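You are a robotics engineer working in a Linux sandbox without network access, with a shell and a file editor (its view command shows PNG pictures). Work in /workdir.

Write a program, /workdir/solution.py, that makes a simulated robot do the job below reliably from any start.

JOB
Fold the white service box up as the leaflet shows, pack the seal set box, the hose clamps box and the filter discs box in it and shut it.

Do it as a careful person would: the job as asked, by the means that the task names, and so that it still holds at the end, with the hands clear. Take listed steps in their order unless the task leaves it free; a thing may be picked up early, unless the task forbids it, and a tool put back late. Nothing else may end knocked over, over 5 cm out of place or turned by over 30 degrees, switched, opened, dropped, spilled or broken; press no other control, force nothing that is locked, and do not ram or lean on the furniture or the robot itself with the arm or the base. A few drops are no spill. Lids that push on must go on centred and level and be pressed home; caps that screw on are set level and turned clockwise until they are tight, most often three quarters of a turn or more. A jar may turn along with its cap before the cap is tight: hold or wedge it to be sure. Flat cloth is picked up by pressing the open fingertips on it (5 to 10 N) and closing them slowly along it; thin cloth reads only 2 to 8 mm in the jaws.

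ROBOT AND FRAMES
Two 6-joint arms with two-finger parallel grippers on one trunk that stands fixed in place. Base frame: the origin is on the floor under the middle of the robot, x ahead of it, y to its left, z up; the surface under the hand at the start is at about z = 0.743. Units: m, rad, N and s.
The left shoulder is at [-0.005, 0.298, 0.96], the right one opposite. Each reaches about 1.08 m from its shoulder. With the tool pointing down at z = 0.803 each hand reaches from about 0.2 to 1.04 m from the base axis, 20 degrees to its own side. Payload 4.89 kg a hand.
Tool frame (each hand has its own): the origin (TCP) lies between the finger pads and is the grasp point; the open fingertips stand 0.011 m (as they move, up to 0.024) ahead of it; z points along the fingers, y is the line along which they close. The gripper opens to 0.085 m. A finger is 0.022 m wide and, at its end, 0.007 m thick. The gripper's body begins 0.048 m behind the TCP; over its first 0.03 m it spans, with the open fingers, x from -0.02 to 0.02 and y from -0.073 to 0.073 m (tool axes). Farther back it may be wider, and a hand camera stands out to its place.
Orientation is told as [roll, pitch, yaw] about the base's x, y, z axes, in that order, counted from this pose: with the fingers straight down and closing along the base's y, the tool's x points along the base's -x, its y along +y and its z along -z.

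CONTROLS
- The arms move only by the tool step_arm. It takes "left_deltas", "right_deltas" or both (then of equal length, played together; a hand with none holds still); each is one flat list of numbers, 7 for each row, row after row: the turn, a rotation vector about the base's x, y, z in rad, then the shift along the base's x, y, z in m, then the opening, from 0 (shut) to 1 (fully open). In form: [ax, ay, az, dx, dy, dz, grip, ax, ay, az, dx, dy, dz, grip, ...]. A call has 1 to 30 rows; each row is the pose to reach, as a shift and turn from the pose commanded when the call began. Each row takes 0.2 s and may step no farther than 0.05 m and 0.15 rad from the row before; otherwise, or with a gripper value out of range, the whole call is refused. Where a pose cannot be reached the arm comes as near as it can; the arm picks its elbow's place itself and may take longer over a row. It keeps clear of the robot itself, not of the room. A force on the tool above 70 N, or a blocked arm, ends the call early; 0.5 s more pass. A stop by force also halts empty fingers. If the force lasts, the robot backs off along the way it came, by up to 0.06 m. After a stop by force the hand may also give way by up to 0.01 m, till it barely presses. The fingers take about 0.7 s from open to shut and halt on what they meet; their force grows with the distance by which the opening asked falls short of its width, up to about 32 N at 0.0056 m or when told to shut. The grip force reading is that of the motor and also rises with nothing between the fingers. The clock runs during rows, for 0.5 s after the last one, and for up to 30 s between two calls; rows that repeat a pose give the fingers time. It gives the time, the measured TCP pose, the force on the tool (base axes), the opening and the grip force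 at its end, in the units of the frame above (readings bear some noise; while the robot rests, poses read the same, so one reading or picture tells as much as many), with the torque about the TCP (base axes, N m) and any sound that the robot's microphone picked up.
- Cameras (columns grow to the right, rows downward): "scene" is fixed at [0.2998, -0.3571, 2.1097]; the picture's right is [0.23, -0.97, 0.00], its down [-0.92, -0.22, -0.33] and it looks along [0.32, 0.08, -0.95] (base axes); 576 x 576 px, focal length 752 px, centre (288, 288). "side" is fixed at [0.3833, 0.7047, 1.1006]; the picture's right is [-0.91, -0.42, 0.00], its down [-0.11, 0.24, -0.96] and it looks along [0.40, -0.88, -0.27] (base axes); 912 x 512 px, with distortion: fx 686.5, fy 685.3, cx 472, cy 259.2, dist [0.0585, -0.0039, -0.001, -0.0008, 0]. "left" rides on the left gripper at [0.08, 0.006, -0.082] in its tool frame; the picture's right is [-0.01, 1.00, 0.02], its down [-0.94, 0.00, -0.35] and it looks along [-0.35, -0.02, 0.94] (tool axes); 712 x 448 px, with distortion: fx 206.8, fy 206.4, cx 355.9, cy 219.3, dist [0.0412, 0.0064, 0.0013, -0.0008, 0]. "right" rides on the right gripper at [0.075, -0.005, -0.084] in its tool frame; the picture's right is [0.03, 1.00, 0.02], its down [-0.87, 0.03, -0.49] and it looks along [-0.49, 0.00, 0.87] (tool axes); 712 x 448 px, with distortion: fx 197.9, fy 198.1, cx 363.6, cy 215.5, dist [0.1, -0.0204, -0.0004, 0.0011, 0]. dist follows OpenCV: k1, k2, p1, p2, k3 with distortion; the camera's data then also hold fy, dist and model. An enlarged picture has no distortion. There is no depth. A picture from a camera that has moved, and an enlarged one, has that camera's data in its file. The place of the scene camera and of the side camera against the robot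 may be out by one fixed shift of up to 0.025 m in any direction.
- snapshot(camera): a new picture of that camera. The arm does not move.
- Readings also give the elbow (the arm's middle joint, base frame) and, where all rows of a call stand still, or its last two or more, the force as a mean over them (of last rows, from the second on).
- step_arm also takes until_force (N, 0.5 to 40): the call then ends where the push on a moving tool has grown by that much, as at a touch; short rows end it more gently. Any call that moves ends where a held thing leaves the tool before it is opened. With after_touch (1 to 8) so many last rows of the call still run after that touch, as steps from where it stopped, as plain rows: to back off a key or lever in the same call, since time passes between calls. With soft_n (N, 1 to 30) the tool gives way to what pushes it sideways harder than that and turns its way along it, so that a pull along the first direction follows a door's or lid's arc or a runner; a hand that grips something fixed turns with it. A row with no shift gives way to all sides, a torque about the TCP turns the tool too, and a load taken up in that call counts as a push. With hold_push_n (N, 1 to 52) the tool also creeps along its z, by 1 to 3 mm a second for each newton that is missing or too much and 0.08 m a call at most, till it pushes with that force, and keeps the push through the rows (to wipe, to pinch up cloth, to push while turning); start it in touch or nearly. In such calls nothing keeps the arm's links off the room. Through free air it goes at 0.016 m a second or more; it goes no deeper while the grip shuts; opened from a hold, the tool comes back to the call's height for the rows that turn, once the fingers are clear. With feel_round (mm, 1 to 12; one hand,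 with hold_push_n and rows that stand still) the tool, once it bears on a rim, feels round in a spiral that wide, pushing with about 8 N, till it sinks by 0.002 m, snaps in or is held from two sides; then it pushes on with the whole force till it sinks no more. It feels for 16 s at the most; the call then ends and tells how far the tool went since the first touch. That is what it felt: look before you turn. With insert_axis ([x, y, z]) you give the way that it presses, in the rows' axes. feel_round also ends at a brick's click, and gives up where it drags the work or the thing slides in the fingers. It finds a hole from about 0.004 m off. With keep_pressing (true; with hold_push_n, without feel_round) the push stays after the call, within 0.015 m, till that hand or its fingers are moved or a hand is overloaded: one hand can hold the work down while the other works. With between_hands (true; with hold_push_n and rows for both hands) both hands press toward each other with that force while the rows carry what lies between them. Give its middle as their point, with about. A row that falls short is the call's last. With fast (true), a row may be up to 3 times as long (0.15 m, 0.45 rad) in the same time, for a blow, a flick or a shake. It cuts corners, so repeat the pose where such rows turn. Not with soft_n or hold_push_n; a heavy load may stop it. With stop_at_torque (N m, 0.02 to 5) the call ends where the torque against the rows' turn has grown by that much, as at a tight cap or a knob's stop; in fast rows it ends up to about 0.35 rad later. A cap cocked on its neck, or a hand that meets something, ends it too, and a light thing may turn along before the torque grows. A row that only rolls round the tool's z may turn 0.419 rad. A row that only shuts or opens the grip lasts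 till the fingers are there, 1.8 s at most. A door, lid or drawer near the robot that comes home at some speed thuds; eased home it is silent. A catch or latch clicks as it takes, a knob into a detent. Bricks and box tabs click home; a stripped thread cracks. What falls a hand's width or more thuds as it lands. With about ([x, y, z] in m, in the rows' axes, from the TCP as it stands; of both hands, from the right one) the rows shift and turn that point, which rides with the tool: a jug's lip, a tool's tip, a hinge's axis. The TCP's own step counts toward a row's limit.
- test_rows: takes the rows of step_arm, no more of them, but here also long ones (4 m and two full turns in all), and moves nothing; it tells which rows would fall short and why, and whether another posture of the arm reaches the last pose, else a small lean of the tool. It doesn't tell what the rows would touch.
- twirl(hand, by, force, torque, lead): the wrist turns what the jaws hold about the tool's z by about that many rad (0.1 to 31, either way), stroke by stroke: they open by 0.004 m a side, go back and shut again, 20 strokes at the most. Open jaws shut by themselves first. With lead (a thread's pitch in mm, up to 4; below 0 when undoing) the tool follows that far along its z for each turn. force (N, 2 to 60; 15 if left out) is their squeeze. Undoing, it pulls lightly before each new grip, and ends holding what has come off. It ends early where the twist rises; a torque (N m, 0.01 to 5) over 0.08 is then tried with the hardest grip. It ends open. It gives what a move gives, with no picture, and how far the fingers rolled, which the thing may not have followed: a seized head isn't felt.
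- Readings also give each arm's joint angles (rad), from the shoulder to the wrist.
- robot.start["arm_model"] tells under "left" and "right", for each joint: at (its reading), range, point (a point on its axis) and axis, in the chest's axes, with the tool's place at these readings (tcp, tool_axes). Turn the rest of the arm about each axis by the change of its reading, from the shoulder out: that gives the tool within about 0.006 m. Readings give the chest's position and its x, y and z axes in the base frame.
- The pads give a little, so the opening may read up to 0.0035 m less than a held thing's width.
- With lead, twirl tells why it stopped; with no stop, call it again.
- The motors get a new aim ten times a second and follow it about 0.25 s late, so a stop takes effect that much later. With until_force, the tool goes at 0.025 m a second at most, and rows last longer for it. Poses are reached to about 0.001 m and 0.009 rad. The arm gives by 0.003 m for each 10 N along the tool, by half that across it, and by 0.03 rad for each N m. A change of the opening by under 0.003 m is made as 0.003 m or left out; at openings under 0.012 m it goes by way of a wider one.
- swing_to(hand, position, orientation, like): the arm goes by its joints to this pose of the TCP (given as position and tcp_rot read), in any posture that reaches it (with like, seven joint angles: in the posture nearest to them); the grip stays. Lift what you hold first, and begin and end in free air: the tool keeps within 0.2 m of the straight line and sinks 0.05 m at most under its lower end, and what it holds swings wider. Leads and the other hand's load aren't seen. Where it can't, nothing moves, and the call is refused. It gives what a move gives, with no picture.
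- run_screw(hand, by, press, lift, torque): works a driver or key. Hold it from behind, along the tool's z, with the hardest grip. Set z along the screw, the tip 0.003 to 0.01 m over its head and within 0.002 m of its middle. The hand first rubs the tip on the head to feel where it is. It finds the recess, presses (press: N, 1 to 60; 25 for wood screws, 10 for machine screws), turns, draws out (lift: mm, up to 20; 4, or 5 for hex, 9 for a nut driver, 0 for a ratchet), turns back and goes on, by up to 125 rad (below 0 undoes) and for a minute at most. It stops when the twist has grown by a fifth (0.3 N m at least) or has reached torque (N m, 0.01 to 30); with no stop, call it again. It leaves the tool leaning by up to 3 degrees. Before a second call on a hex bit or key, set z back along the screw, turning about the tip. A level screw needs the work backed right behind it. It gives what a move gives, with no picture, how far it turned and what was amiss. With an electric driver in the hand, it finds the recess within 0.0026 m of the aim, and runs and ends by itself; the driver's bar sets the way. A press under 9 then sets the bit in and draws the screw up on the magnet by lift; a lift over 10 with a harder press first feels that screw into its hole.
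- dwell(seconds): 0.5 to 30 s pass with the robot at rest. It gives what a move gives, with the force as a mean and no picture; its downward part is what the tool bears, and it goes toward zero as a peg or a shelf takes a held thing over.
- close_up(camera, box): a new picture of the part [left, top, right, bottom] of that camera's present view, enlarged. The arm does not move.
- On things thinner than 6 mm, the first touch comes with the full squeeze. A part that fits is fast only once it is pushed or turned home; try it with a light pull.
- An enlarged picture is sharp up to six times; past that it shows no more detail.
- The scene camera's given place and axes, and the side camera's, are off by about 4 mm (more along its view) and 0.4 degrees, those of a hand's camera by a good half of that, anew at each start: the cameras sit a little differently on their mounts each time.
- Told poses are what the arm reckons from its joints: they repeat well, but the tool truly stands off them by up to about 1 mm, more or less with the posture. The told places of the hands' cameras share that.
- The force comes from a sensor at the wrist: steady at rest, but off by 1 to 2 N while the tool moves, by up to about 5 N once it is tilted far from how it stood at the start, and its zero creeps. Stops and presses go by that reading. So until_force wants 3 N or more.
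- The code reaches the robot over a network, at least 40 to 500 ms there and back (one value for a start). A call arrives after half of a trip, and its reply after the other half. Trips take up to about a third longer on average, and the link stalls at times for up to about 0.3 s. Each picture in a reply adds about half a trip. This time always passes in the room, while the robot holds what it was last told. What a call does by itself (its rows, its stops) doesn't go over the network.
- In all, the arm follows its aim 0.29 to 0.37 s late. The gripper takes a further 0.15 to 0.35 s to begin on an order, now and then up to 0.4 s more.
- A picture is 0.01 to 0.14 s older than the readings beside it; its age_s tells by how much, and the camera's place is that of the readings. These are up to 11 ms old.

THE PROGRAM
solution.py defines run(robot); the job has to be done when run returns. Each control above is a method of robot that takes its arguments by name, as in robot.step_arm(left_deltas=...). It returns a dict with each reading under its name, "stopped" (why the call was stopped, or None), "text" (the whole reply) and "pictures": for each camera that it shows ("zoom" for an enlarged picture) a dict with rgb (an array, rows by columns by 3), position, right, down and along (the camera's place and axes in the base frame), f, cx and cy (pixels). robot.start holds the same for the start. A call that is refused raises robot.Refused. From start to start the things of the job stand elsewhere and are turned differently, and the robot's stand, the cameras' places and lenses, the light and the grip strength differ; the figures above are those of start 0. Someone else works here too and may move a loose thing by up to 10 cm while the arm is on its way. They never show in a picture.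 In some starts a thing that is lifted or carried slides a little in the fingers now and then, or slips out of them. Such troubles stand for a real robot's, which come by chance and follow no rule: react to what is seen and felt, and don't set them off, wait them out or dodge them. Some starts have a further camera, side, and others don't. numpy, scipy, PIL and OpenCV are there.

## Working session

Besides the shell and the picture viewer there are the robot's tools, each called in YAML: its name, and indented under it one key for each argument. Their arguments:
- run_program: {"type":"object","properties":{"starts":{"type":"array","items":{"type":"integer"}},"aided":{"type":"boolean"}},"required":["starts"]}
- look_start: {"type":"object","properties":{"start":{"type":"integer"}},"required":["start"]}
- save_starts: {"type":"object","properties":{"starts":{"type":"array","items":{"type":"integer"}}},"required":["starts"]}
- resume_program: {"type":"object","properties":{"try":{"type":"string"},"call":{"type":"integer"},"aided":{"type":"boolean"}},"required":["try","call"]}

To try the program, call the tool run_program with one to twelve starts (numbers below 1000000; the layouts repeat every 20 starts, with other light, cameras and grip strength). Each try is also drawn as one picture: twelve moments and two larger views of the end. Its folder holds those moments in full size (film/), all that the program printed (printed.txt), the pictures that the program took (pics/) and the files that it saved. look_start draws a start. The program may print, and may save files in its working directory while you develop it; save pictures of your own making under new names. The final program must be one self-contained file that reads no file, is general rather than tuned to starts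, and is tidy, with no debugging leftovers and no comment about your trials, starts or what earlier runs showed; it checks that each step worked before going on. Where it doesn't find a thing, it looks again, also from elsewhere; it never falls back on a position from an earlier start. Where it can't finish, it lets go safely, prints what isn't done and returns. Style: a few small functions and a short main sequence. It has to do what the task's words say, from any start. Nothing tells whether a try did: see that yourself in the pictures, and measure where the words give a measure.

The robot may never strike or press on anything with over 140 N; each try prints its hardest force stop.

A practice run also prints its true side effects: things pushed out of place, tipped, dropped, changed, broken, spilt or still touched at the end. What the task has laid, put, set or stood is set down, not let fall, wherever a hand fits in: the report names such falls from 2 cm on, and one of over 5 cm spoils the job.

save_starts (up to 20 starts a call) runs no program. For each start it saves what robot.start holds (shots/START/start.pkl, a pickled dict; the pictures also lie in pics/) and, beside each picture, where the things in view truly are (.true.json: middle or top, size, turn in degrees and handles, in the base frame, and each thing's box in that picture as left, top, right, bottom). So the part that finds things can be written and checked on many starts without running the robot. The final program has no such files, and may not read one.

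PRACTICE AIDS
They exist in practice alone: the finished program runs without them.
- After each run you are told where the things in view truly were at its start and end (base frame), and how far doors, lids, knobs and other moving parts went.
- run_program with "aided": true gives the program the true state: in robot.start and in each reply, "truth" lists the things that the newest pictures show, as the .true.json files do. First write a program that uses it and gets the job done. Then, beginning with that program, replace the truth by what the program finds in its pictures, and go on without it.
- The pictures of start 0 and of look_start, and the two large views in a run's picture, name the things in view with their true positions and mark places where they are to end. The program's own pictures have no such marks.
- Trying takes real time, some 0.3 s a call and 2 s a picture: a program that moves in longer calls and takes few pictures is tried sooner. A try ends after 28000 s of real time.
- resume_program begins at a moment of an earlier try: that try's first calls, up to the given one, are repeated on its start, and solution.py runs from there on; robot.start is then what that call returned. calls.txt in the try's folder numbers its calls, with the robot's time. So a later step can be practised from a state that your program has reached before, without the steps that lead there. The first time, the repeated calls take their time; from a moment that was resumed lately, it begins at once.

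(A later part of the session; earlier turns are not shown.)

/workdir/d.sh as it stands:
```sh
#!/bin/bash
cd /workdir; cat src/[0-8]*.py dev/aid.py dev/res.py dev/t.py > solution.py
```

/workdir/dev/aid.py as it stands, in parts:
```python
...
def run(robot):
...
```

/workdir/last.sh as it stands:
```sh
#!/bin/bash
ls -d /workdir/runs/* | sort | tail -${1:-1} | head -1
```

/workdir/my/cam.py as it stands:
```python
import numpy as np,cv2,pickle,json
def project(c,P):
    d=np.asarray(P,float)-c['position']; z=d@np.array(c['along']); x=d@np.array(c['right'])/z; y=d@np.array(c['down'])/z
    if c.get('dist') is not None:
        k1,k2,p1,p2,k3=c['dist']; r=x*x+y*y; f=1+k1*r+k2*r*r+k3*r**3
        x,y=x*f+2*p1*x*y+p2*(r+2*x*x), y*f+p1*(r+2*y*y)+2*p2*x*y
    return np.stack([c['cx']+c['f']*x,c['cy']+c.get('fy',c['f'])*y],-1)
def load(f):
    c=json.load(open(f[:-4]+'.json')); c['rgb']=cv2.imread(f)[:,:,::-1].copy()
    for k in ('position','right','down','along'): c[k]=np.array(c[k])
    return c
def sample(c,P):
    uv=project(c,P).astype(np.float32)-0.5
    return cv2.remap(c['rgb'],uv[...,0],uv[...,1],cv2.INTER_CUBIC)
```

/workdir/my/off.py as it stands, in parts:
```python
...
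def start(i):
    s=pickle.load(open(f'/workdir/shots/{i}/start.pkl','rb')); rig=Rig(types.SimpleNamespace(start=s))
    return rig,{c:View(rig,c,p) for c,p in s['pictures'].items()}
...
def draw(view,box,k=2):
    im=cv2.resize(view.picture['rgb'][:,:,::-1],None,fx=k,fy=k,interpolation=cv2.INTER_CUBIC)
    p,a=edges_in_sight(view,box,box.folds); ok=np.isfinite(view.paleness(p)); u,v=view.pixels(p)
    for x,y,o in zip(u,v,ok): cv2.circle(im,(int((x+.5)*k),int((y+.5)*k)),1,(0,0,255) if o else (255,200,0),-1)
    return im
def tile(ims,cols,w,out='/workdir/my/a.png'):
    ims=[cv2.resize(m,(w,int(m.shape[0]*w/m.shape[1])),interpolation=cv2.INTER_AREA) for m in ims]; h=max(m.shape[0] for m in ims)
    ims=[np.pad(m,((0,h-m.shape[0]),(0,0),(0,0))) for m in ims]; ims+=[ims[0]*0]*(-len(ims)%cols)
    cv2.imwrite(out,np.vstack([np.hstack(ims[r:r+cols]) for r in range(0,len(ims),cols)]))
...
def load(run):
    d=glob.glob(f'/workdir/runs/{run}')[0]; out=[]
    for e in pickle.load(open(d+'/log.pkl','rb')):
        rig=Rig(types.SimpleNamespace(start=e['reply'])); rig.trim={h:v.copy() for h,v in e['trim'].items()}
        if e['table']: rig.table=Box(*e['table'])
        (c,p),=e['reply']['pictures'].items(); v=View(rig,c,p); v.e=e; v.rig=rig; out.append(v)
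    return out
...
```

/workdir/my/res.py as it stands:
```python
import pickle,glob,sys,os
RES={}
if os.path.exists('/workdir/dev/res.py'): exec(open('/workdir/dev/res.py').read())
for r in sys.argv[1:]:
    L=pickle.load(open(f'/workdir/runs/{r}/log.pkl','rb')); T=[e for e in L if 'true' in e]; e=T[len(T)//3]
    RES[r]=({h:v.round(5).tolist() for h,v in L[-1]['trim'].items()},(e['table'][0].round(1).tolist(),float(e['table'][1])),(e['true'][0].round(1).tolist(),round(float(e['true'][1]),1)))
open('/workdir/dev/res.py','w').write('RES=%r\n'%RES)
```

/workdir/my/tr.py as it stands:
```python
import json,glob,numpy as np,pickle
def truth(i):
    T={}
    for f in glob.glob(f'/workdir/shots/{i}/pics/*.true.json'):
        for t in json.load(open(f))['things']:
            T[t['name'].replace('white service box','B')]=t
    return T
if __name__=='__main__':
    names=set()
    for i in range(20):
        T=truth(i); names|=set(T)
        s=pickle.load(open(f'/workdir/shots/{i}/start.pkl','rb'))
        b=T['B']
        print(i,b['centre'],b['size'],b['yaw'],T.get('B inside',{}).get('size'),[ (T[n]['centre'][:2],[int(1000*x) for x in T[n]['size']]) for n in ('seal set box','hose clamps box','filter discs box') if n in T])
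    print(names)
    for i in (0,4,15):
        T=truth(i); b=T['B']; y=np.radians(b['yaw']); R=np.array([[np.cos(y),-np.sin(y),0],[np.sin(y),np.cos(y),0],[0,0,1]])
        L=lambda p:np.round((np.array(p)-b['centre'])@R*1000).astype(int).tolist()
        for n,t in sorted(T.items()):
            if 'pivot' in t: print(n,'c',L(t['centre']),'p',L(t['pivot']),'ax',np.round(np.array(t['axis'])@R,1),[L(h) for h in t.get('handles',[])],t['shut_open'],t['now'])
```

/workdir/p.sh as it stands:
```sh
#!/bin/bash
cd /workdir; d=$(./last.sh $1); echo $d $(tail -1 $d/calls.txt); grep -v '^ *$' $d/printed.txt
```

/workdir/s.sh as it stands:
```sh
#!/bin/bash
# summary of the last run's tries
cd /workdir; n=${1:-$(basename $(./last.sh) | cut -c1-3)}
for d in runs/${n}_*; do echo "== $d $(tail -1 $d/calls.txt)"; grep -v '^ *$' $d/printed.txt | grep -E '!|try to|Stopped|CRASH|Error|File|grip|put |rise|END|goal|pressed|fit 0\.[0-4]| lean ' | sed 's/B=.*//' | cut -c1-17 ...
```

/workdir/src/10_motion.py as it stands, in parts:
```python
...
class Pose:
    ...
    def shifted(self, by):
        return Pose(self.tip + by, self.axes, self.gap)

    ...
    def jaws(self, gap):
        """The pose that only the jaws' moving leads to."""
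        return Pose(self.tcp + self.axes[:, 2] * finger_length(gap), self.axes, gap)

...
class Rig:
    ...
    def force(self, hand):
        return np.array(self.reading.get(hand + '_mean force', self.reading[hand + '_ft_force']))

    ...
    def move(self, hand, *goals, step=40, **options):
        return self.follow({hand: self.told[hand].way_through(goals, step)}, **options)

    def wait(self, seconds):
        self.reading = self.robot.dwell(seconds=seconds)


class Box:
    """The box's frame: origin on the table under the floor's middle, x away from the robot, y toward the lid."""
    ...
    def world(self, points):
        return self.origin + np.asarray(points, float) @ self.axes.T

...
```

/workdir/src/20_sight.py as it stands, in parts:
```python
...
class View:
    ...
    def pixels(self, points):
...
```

```bash
cd /workdir
cat my/off.py; grep -n "look fit" runs/056_start24/printed.txt | cut -c1-150 | tail -22; grep -n -B8 -A3 "did not work" runs/056_start24/printed.txt | cut -c1-170 | head -30
```

```text
import sys,pickle,glob,json,time,types; sys.path.insert(0,'/workdir/my')
for f in sorted(glob.glob('/workdir/src/[0-9]*.py')): exec(compile(open(f).read(),f,'exec'))
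from tr import truth
import cam
np.set_printoptions(precision=1,suppress=True,linewidth=170)
def start(i):
    s=pickle.load(open(f'/workdir/shots/{i}/start.pkl','rb')); rig=Rig(types.SimpleNamespace(start=s))
    return rig,{c:View(rig,c,p) for c,p in s['pictures'].items()}
def tbox(i):
    b=truth(i)['B']; return Box(np.array(b['centre'])*1000-[0,0,1.5],b['yaw'])
def draw(view,box,k=2):
    im=cv2.resize(view.picture['rgb'][:,:,::-1],None,fx=k,fy=k,interpolation=cv2.INTER_CUBIC)
    p,a=edges_in_sight(view,box,box.folds); ok=np.isfinite(view.paleness(p)); u,v=view.pixels(p)
    for x,y,o in zip(u,v,ok): cv2.circle(im,(int((x+.5)*k),int((y+.5)*k)),1,(0,0,255) if o else (255,200,0),-1)
    return im
def tile(ims,cols,w,out='/workdir/my/a.png'):
    ims=[cv2.resize(m,(w,int(m.shape[0]*w/m.shape[1])),interpolation=cv2.INTER_AREA) for m in ims]; h=max(m.shape[0] for m in ims)
    ims=[np.pad(m,((0,h-m.shape[0]),(0,0),(0,0))) for m in ims]; ims+=[ims[0]*0]*(-len(ims)%cols)
    cv2.imwrite(out,np.vstack([np.hstack(ims[r:r+cols]) for r in range(0,len(ims),cols)]))
PIV={'B':(0,0),'B left side':(-91.5,0),'B right side':(91.5,0),'B front wall':(0,-76.5),'B back wall':(0,76.5),'B lid':(0,141.5),'B lid flap':(0,284),'B left lid wing':(-87.5,212.7),'B right lid wing':(87.5,212.7),'B wall top':(0,-141.7)}
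def tbox(i):
    T=truth(i); ks=[k for k in PIV if k in T]
    a=np.array([PIV[k] for k in ks],float); b=np.array([T[k].get('pivot',T[k]['centre']) for k in ks])*1000
    za=(a-a.mean(0))@[1,1j]; zb=(b-b.mean(0))[:,:2]@[1,1j]; h=np.degrees(np.angle(np.sum(zb*za.conj())))
    o=b.mean(0)-turn(Z,h)@[*a.mean(0),1.5]; o[2]=(o[2]+np.mean(T['B']['foot_top_z'])*1000-1.5)/2
    return Box(o,h)
import warnings; warnings.simplefilter('ignore')
def load(run):
    d=glob.glob(f'/workdir/runs/{run}')[0]; out=[]
    for e in pickle.load(open(d+'/log.pkl','rb')):
        rig=Rig(types.SimpleNamespace(start=e['reply'])); rig.trim={h:v.copy() for h,v in e['trim'].items()}
        if e['table']: rig.table=Box(*e['table'])
        (c,p),=e['reply']['pictures'].items(); v=View(rig,c,p); v.e=e; v.rig=rig; out.append(v)
    return out
def rect(v,G): return np.ascontiguousarray(np.nan_to_num(np.exp(v.colours(G))-12).clip(0,255).astype(np.uint8)[::-1,::-1,::-1])
def gray(w): return cv2.cvtColor(np.nan_to_num(w*255,nan=0).clip(0,255).astype(np.uint8)[::-1,::-1],cv2.COLOR_GRAY2BGR)
20:[73] look fit 0.91 moved [-0.2  0.2] err [ 0.2 -0.9] 0.1
22:[80] look fit 0.90 moved [0.1 0. ] err [ 0.1 -0.9] -0.0 side1 79/79 ear1-1 93/94
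24:[86] look fit 0.87 moved [ 0.2 -0.1] err [ 0.1 -1. ] 0.0 side-1 79/78 ear-1-1 94/93
25:[94] look fit 0.92 moved [0.3 0.1] err [ 0.3 -0.8] 0.1
27:[102] look fit 0.95 moved [-0.1  0.3] err [ 0.  -0.5] 0.1 side1 88/88 ear11 94/94
29:[110] look fit 1.00 moved [0.1 0. ] err [ 0.1 -0.5] 0.1 side-1 90/89 ear-11 93/94
30:[117] look fit 0.87 moved [-0.7 -0.5] err [-0.2 -0.8] 0.0
36:[131] look fit 0.81 moved [0.5 1.4] err [0.2 0.1] 0.0 front 5/0 top 3/2 inner 3/-2
43:[144] look fit 0.75 moved [-0.2 -1. ] err [-0.2 -1. ] -0.1 front 50/51 top 46/46 inner 4/2
50:[159] look fit 0.63 moved [ 0.3 -0.6] err [-0.2 -0.4] 0.0 front 90/90 top 97/89 inner 90/90
51:[167] look fit 0.98 moved [0.3 0.6] err [ 0.4 -0.2] 0.1
57:[180] look fit 0.65 moved [ 0.6 -0.8] err [0.6 0.1] 0.2 back 35/30
58:[189] look fit 0.83 moved [-1.3  1.3] err [0.2 0.2] 0.0 back 1/-2
63:[201] look fit 0.81 moved [-0.2 -0.3] err [-0.  -0.1] 0.0 wing1 98/95
68:[212] look fit 0.73 moved [0.5 0. ] err [0.3 0. ] 0.1 wing-1 91/95
73:[225] look fit 0.71 moved [0.2 1.9] err [0.5 1.9] -0.0 flap 62/62
74:[232] look fit 0.71 moved [ 0.1 -1.6] err [0.4 1.1] 0.0 floor 1/0 back 27/27 lid 109/5
85:[301] look fit 0.41 moved [-4.8 -1.3] err [ 2.  -0.3] 0.2 ('seal', [-44.0, 3.0, 12.0], -89)
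86:[303] look fit 0.62 moved [-67.5 -61.6] err [-65.3 -62.2] 0.3 ('seal', [-44.0, 3.0, 12.0], -89)
94:[373] look fit 0.17 moved [-1.8 -2.2] err [ -66.2 -103.1] 4.1 ('seal', [-44.0, 4.0, 12.0], -89) ('hose', [-39.0, -58.0, 24.0], 0)
95:[375] look fit 0.50 moved [-116.9   79.7] err [-183.1  -23.7] 0.3 ('seal', [-44.0, 4.0, 12.0], -89) ('hose', [-39.0, -58.0, 24.0], 0)
96:[377] look fit 0.09 moved [3.8 9.1] err [-179.3  -14.6] -5.6 ('seal', [-44.0, 4.0, 12.0], -89) ('hose', [-39.0, -58.0, 24.0], 0)
29-[110] look fit 1.00 moved [0.1 0. ] err [ 0.1 -0.5] 0.1 side-1 90/89 ear-11 93/94
30-[117] look fit 0.87 moved [-0.7 -0.5] err [-0.2 -0.8] 0.0
31-   push -1.8 2.6 [-0.9 -8.7  4.7]
32-[122] first t=398 FL [-2.4 -0.6 32.9] FR [ 0.8 -0.5 -0.1] sL=89 ebL=94 fw=1 wt=-1 iw=-1
33-   push -1.8 2.6 [-2.2 -8.   3.8]
34-[126] up t=413 FL [-2.2 -0.8 32.5] FR [ 0.1 -0.2 -0.5] fw=0 wt=2 iw=-2 B=([0.573, 0.142, 0.75], 13.0, 0)
35-[127] top t=417 FL [-2.  -1.1 32.6] FR [ 0.9 -0.4 -0.7] 
36-[131] look fit 0.81 moved [0.5 1.4] err [0.2 0.1] 0.0 front 5/0 top 3/2 inner 3/-2
37:The try to raise the front wall did not work.
38-   push -1.8 1.5 [-1.1 -9.4  5.3]
39-[135] first t=445 FL [ 0.   0.5 32.2] FR [ 0.5 -3.2  0.4] fw=18 wt=17 iw=11
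40-   push -1.8 1.5 [-2.8 -8.2  5.8]
```

```bash
cd /workdir && cat > my/show.py <<'E'
from off import *
V=load(sys.argv[1]); ns=list(map(int,sys.argv[2:])); ims=[]
for v in V:
    if v.e['n'] in ns:
        if 'est' in v.e: ims.append(draw(v,Box(*v.e['est'])))
        else: ims.append(cv2.resize(v.picture['rgb'][:,:,::-1],None,fx=2,fy=2,interpolation=cv2.INTER_CUBIC))
tile(ims,2 if len(ims)>1 else 1,900 if len(ims)>1 else 1400)
E
python3 my/show.py 056_start24 232 301 303 159
```

```text
(no output)
```

View /workdir/my/a.png

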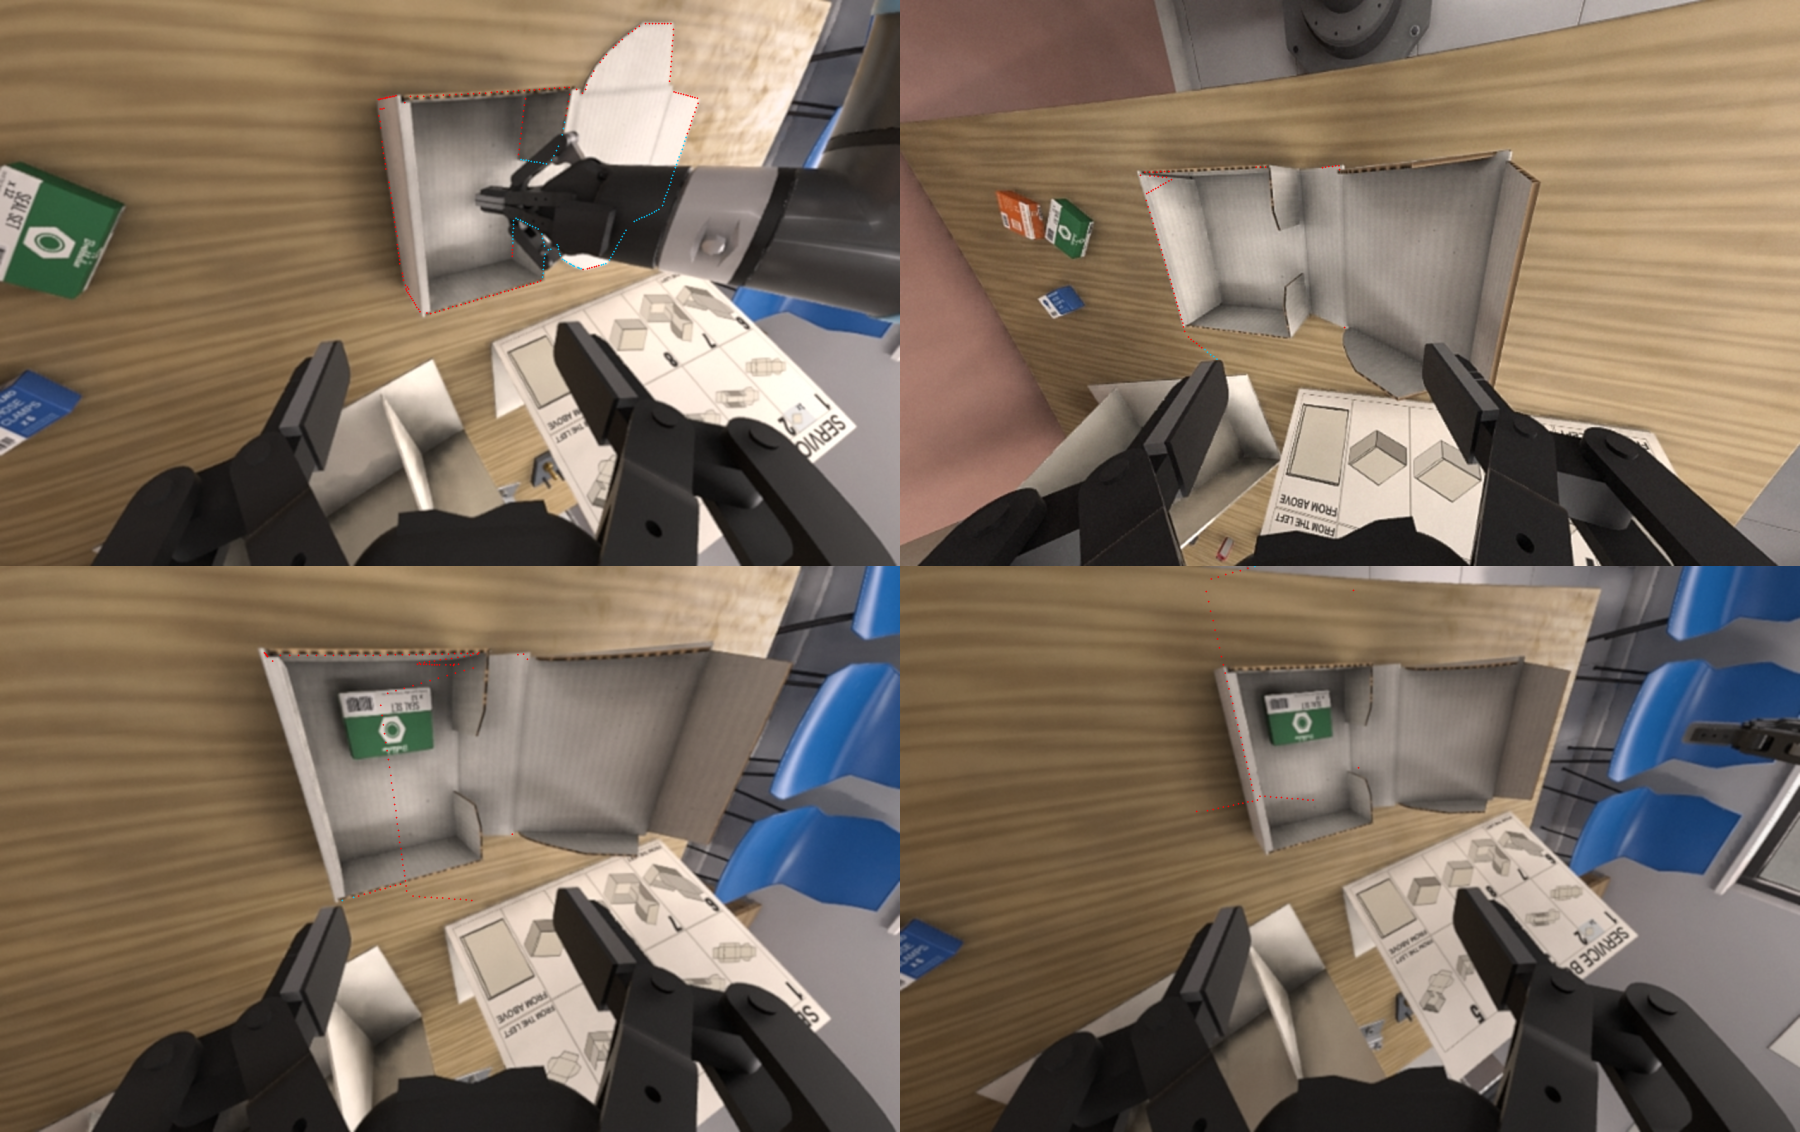

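```bash
cd /workdir && cat > my/lid.py <<'E'
from off import *
ims=[]
for r,n in (('056_start20',463),('056_start31',462),('056_start35',442),('056_start35',445)):
    V=load(r); v=[v for v in V if v.e['n']==n][0]; b=[Box(*u.e['est']) for u in V if 'est' in u.e and u.e['n']<min(n,441 if '35' in r else 999)][-1]
    im=cv2.resize(v.picture['rgb'][:,:,::-1],None,fx=2,fy=2,interpolation=cv2.INTER_CUBIC)
    P=b.world([(x,y,68) for x in range(-90,91,10) for y in (-78,78)]+[(x,y,68) for y in range(-70,71,10) for x in (-93,93)])
    for x,y in zip(*v.pixels(P)): cv2.circle(im,(int(2*x+1),int(2*y+1)),2,(0,0,255),-1)
    ims.append(im)
tile(ims,2,900)
E
python3 my/lid.py
```

```text
(no output)
```

View /workdir/my/a.png

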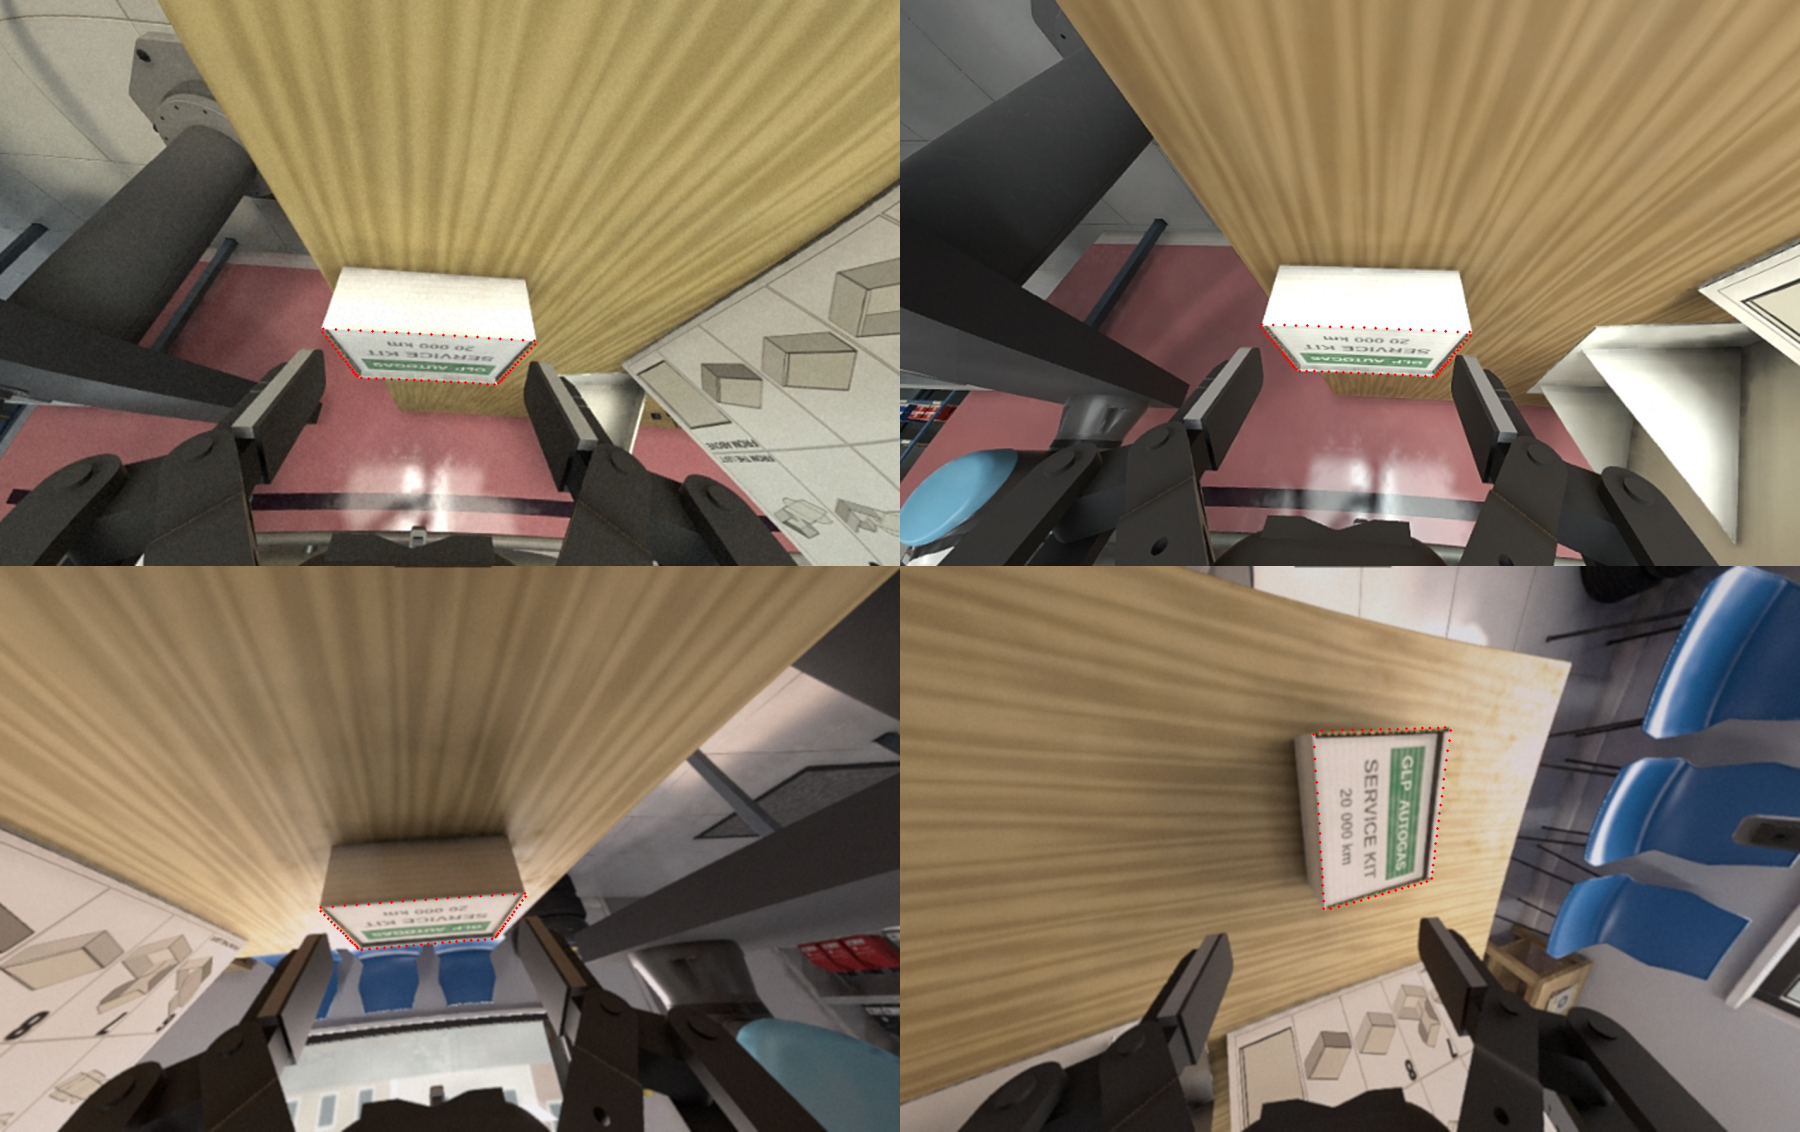

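```bash
cd /workdir && cat > dev/t.py <<'E'
def trial(rig):
    p=rig.told['right']
    def go(g):
        rig.move('right',p.jaws(g+4)); w=rig.reading['right_width']
        rig.move('right',p.jaws(g))
        print(round(g,2),w,rig.reading['right_width'],rig.reading['right_gripper_force'],end=' | ')
    for g in np.arange(49.6,48.3,-0.2): go(g)
    print()
    for _ in range(5): go(48.4)
    print(); rig.wait(1); print(rig.force('right'))
    q=rig.told['right']
    rig.move('right',q.shifted(Z*15),step=5); rig.wait(1); print('lifted',rig.force('right'),rig.reading['right_gripper_force'])
    rig.move('right',q,step=5)
    for g in (48.3,48.2,48.1,48.0,47.9,47.8,47.7):
        for _ in range(4): go(g)
        print()
E
./d.sh
```

```text
(no output)
```

resume_program:
  try: "051_start31"
  call: 225

```text
start 31: the program ran to its end; ended at 839 s after 85 calls; force stops 0; side effects: kit seals broken; the hand isn't clear of kit seals; picture: runs/057_start31/film.png
truly, at the start (base frame, m): white service box middle [0.69, 0.122, 0.745], turned -8.0 degrees; seal set box middle [0.711, -0.23, 0.753], turned -87.0 degrees; white service box inside top [0.691, 0.123, 0.746], turned -8.0 degrees; hose clamps box middle [0.804, -0.129, 0.753], turned -159.0 degrees; filter discs box middle [0.865, -0.046, 0.752], turned 101.0 degrees; white service box left back ear middle [0.583, 0.241, 0.745], turned to 0.0 degrees (shut 90.0, open 0.0); white service box left side middle [0.568, 0.14, 0.745], turned to -0.0 degrees (shut 90.0, open 0.0); white service box left lid wing middle [0.611, 0.352, 0.745], turned to 0.0 degrees (shut 90.0, open 0.0); white service box left front ear middle [0.553, 0.038, 0.745], turned to -0.0 degrees (shut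 90.0, open 0.0); white service box inner wall middle [0.664, -0.057, 0.745], turned to -0.0 degrees (shut 90.0, open 0.0); white service box back wall middle [0.706, 0.23, 0.745], turned to -0.0 degrees (shut 90.0, open 0.0); white service box wall top middle [0.669, -0.022, 0.745], turned to -0.0 degrees (shut 90.0, open 0.0); white service box lid middle [0.721, 0.333, 0.745], turned to -0.0 degrees (shut 90.0, open 0.0); white service box front wall middle [0.675, 0.013, 0.745], turned to -0.0 degrees (shut 90.0, open 0.0)
truly, at the end (base frame, m): white service box middle [0.587, 0.13, 0.745], turned 11.0 degrees; seal set box middle [0.711, -0.23, 0.753], turned -87.0 degrees; white service box inside top [0.587, 0.131, 0.746], turned 11.0 degrees; hose clamps box middle [0.804, -0.129, 0.753], turned -159.0 degrees; filter discs box middle [0.865, -0.046, 0.752], turned 101.0 degrees; white service box lid flap middle [0.54, 0.379, 0.878], turned to 62.2 degrees (shut 90.0, open 0.0); white service box lid middle [0.551, 0.321, 0.813], turned to 4.2 degrees (shut 90.0, open 0.0); white service box right lid wing middle [0.636, 0.327, 0.835], turned to 95.4 degrees (shut 90.0, open 0.0); white service box left lid wing middle [0.47, 0.296, 0.835], turned to 96.2 degrees (shut 90.0, open 0.0); white service box right front ear middle [0.662, 0.069, 0.778], turned to 89.6 degrees (shut 90.0, open 0.0); white service box front wall middle [0.601, 0.054, 0.777], turned to 89.6 degrees (shut 90.0, open 0.0); white service box wall top middle [0.601, 0.057, 0.81], turned to 89.4 degrees (shut 90.0, open 0.0); white service box inner wall middle [0.6, 0.061, 0.778], turned to 90.0 degrees (shut 90.0, open 0.0); white service box left front ear middle [0.54, 0.046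, 0.777], turned to 89.6 degrees (shut 90.0, open 0.0); white service box back wall middle [0.568, 0.233, 0.76], turned to 27.7 degrees (shut 90.0, open 0.0); white service box right side middle [0.678, 0.147, 0.777], turned to 89.2 degrees (shut 90.0, open 0.0)
truly, parts that move: white service box left back ear turns from 90 (shut) to 0 (open) degrees: 0 at the start, 0 to 0 on the way, 0 at the end; white service box left side turns from 90 (shut) to 0 (open) degrees: -0 at the start, -0 to -0 on the way, -0 at the end; white service box left lid wing turns from 90 (shut) to 0 (open) degrees: 0 at the start, 0 to 96.2 on the way, 96.2 at the end; white service box left front ear turns from 90 (shut) to 0 (open) degrees: -0 at the start, -0 to 89.6 on the way, 89.6 at the end; white service box inner wall turns from 90 (shut) to 0 (open) degrees: -0 at the start, -0 to 90 on the way, 90 at the end; white service box back wall turns from 90 (shut) to 0 (open) degrees: -0 at the start, -0 to 27.7 on the way, 27.7 at the end; white service box wall top turns from 90 (shut) to 0 (open) degrees: -0 at the start, -0 to 89.4 on the way, 89.4 at the end; white service box lid turns from 90 (shut) to 0 (open) degrees: -0 at the start, -0 to 4.2 on the way, 4.2 at the end
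```

```bash
cd /workdir && ./p.sh | cut -c1-260
```

```text
/workdir/runs/057_start31 310 838.9 s snapshot
49.6 0.0544 0.0496 0.7 | 49.4 0.0532 0.0496 0.6 | 49.2 0.0536 0.0496 0.4 | 49.0 0.0536 0.0496 0.1 | 48.8 0.0536 0.0496 0.0 | 48.6 0.0524 0.0491 3.6 | 48.4 0.0529 0.0491 1.7 | 
48.4 0.052 0.0491 4.3 | 48.4 0.0529 0.0491 2.6 | 48.4 0.052 0.0491 4.8 | 48.4 0.0529 0.0491 3.1 | 48.4 0.0532 0.0491 1.7 | 
[ 0.6 -1.   1. ]
lifted [ 0.8 -0.2  0. ] 1.1
48.3 0.052 0.0491 4.7 | 48.3 0.0529 0.0491 1.6 | 48.3 0.052 0.0491 4.3 | 48.3 0.0529 0.0491 2.6 | 
48.2 0.052 0.0491 4.6 | 48.2 0.0529 0.0491 2.3 | 48.2 0.052 0.0491 4.2 | 48.2 0.0529 0.0491 3.0 | 
48.1 0.052 0.0491 4.9 | 48.1 0.0529 0.0491 3.0 | 48.1 0.052 0.0491 4.9 | 48.1 0.0529 0.0491 2.3 | 
48.0 0.052 0.0491 4.4 | 48.0 0.0529 0.0491 2.5 | 48.0 0.052 0.0491 4.5 | 48.0 0.0529 0.0491 2.3 | 
47.9 0.052 0.0491 5.4 | 47.9 0.0517 0.0488 6.5 |    ! 66 heard: crack
   ! 66 stopped in row 1 (right hand): the held thing left the tool; the commanded pose is now the measured one
47.9 0.0524 0.0479 0.0 | 47.9 0.052 0.0479 0.0 | 
47.8 0.052 0.0479 0.0 | 47.8 0.052 0.0479 0.0 | 47.8 0.052 0.0479 0.1 | 47.8 0.052 0.0479 0.0 | 
47.7 0.052 0.0479 0.0 | 47.7 0.052 0.0479 0.2 | 47.7 0.052 0.0479 0.1 | 47.7 0.052 0.0479 0.0 | 
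```

```bash
cd /workdir && cat > dev/t.py <<'E'
def trial(rig):
    p=rig.told['right']
    def go(g,o):
        rig.move('right',p.jaws(o)); w=rig.reading['right_width']
        rig.move('right',p.jaws(g))
        print('%.1f>%.1f %.1f'%(w*1000,rig.reading['right_width']*1000,rig.reading['right_gripper_force']),end=' | ')
    for g in np.arange(49.8,47.5,-0.2):
        print('%.1f:'%g,end=' ')
        for o in (56,56,60,60,70): go(g,o)
        print()
E
./d.sh
```

```text
(no output)
```

resume_program:
  try: "051_start31"
  call: 225

```text
start 31: the program ran to its end; ended at 885 s after 121 calls; force stops 0; side effects: kit seals broken; the hand isn't clear of kit seals; picture: runs/058_start31/film.png
truly, at the start (base frame, m): white service box middle [0.69, 0.122, 0.745], turned -8.0 degrees; seal set box middle [0.711, -0.23, 0.753], turned -87.0 degrees; white service box inside top [0.691, 0.123, 0.746], turned -8.0 degrees; hose clamps box middle [0.804, -0.129, 0.753], turned -159.0 degrees; filter discs box middle [0.865, -0.046, 0.752], turned 101.0 degrees; white service box left back ear middle [0.583, 0.241, 0.745], turned to 0.0 degrees (shut 90.0, open 0.0); white service box left side middle [0.568, 0.14, 0.745], turned to -0.0 degrees (shut 90.0, open 0.0); white service box left lid wing middle [0.611, 0.352, 0.745], turned to 0.0 degrees (shut 90.0, open 0.0); white service box left front ear middle [0.553, 0.038, 0.745], turned to -0.0 degrees (shut 90.0, open 0.0); white service box inner wall middle [0.664, -0.057, 0.745], turned to -0.0 degrees (shut 90.0, open 0.0); white service box back wall middle [0.706, 0.23, 0.745], turned to -0.0 degrees (shut 90.0, open 0.0); white service box wall top middle [0.669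, -0.022, 0.745], turned to -0.0 degrees (shut 90.0, open 0.0); white service box lid middle [0.721, 0.333, 0.745], turned to -0.0 degrees (shut 90.0, open 0.0); white service box front wall middle [0.675, 0.013, 0.745], turned to -0.0 degrees (shut 90.0, open 0.0)
truly, at the end (base frame, m): white service box middle [0.587, 0.13, 0.745], turned 11.0 degrees; seal set box middle [0.711, -0.23, 0.753], turned -87.0 degrees; white service box inside top [0.587, 0.131, 0.746], turned 11.0 degrees; hose clamps box middle [0.804, -0.129, 0.753], turned -159.0 degrees; filter discs box middle [0.865, -0.046, 0.752], turned 101.0 degrees; white service box lid flap middle [0.54, 0.379, 0.878], turned to 62.2 degrees (shut 90.0, open 0.0); white service box lid middle [0.551, 0.321, 0.813], turned to 4.2 degrees (shut 90.0, open 0.0); white service box right lid wing middle [0.636, 0.327, 0.835], turned to 95.4 degrees (shut 90.0, open 0.0); white service box left lid wing middle [0.47, 0.296, 0.835], turned to 96.2 degrees (shut 90.0, open 0.0); white service box right front ear middle [0.662, 0.069, 0.778], turned to 89.6 degrees (shut 90.0, open 0.0); white service box front wall middle [0.601, 0.054, 0.777], turned to 89.6 degrees (shut 90.0, open 0.0); white service box wall top middle [0.601, 0.057, 0.81], turned to 89.4 degrees (shut 90.0, open 0.0); white service box inner wall middle [0.6, 0.061, 0.778], turned to 90.0 degrees (shut 90.0, open 0.0); white service box left front ear middle [0.54, 0.046, 0.777], turned to 89.6 degrees (shut 90.0, open 0.0); white service box back wall middle [0.568, 0.233, 0.76], turned to 27.7 degrees (shut 90.0, open 0.0); white service box right side middle [0.678, 0.147, 0.777], turned to 89.2 degrees (shut 90.0, open 0.0)
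truly, parts that move: white service box left back ear turns from 90 (shut) to 0 (open) degrees: 0 at the start, 0 to 0 on the way, 0 at the end; white service box left side turns from 90 (shut) to 0 (open) degrees: -0 at the start, -0 to -0 on the way, -0 at the end; white service box left lid wing turns from 90 (shut) to 0 (open) degrees: 0 at the start, 0 to 96.2 on the way, 96.2 at the end; white service box left front ear turns from 90 (shut) to 0 (open) degrees: -0 at the start, -0 to 89.6 on the way, 89.6 at the end; white service box inner wall turns from 90 (shut) to 0 (open) degrees: -0 at the start, -0 to 90 on the way, 90 at the end; white service box back wall turns from 90 (shut) to 0 (open) degrees: -0 at the start, -0 to 27.7 on the way, 27.7 at the end; white service box wall top turns from 90 (shut) to 0 (open) degrees: -0 at the start, -0 to 89.4 on the way, 89.4 at the end; white service box lid turns from 90 (shut) to 0 (open) degrees: -0 at the start, -0 to 4.2 on the way, 4.2 at the end
```

```bash
cd /workdir && ./p.sh | cut -c1-260
```

```text
/workdir/runs/058_start31 346 884.5 s snapshot
49.8: 56.4>50.3 0.0 | 56.4>50.3 0.1 | 60.4>50.3 0.2 | 60.4>50.3 0.1 | 70.4>50.3 0.0 | 
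49.6: 56.4>49.6 0.0 | 56.4>49.6 0.1 | 60.4>49.6 0.2 | 60.4>49.6 0.1 | 70.4>49.6 0.0 | 
49.4: 56.4>49.6 0.2 | 56.4>49.6 0.0 | 60.4>49.6 0.1 | 60.4>49.6 0.1 | 70.4>49.6 0.0 | 
49.2: 56.4>49.6 0.0 | 56.4>49.6 0.1 | 60.4>49.6 0.1 | 60.4>49.6 0.1 | 70.4>49.6 0.0 | 
49.0: 56.4>49.6 0.1 | 56.4>49.6 0.1 | 60.4>49.6 0.0 | 60.4>49.6 0.1 | 70.4>49.6 0.0 | 
48.8: 56.4>49.1 3.1 | 55.9>49.1 1.3 | 60.0>49.1 0.9 | 60.4>49.6 0.6 | 70.4>49.6 0.7 | 
48.6: 56.4>49.1 3.2 | 55.9>49.1 2.3 | 60.0>49.1 1.3 | 60.4>49.6 0.6 | 70.4>49.1 3.4 | 
48.4: 55.9>49.1 2.3 | 55.9>49.1 4.3 | 59.7>49.1 1.8 | 60.0>49.1 4.8 | 70.7>49.1 2.6 | 
48.2: 55.9>49.1 4.8 | 56.8>49.1 2.2 | 60.0>49.1 4.6 | 60.9>49.1 2.4 | 70.0>49.1 5.0 | 
48.0:    ! 92 heard: crack
   ! 92 stopped in row 1 (right hand): the held thing left the tool; the commanded pose is now the measured one
56.8>47.9 0.0 | 55.9>47.9 0.2 | 60.0>47.9 0.0 | 60.0>47.9 0.0 | 70.0>47.9 0.0 | 
47.8: 55.9>47.9 0.0 | 55.9>47.9 0.1 | 60.0>47.9 0.0 | 60.0>47.9 0.0 | 70.0>47.9 0.0 | 
47.6: 55.9>47.9 0.1 | 55.9>47.9 0.0 | 60.0>47.9 0.1 | 60.0>47.9 0.0 | 70.0>47.9 0.1 | 
```

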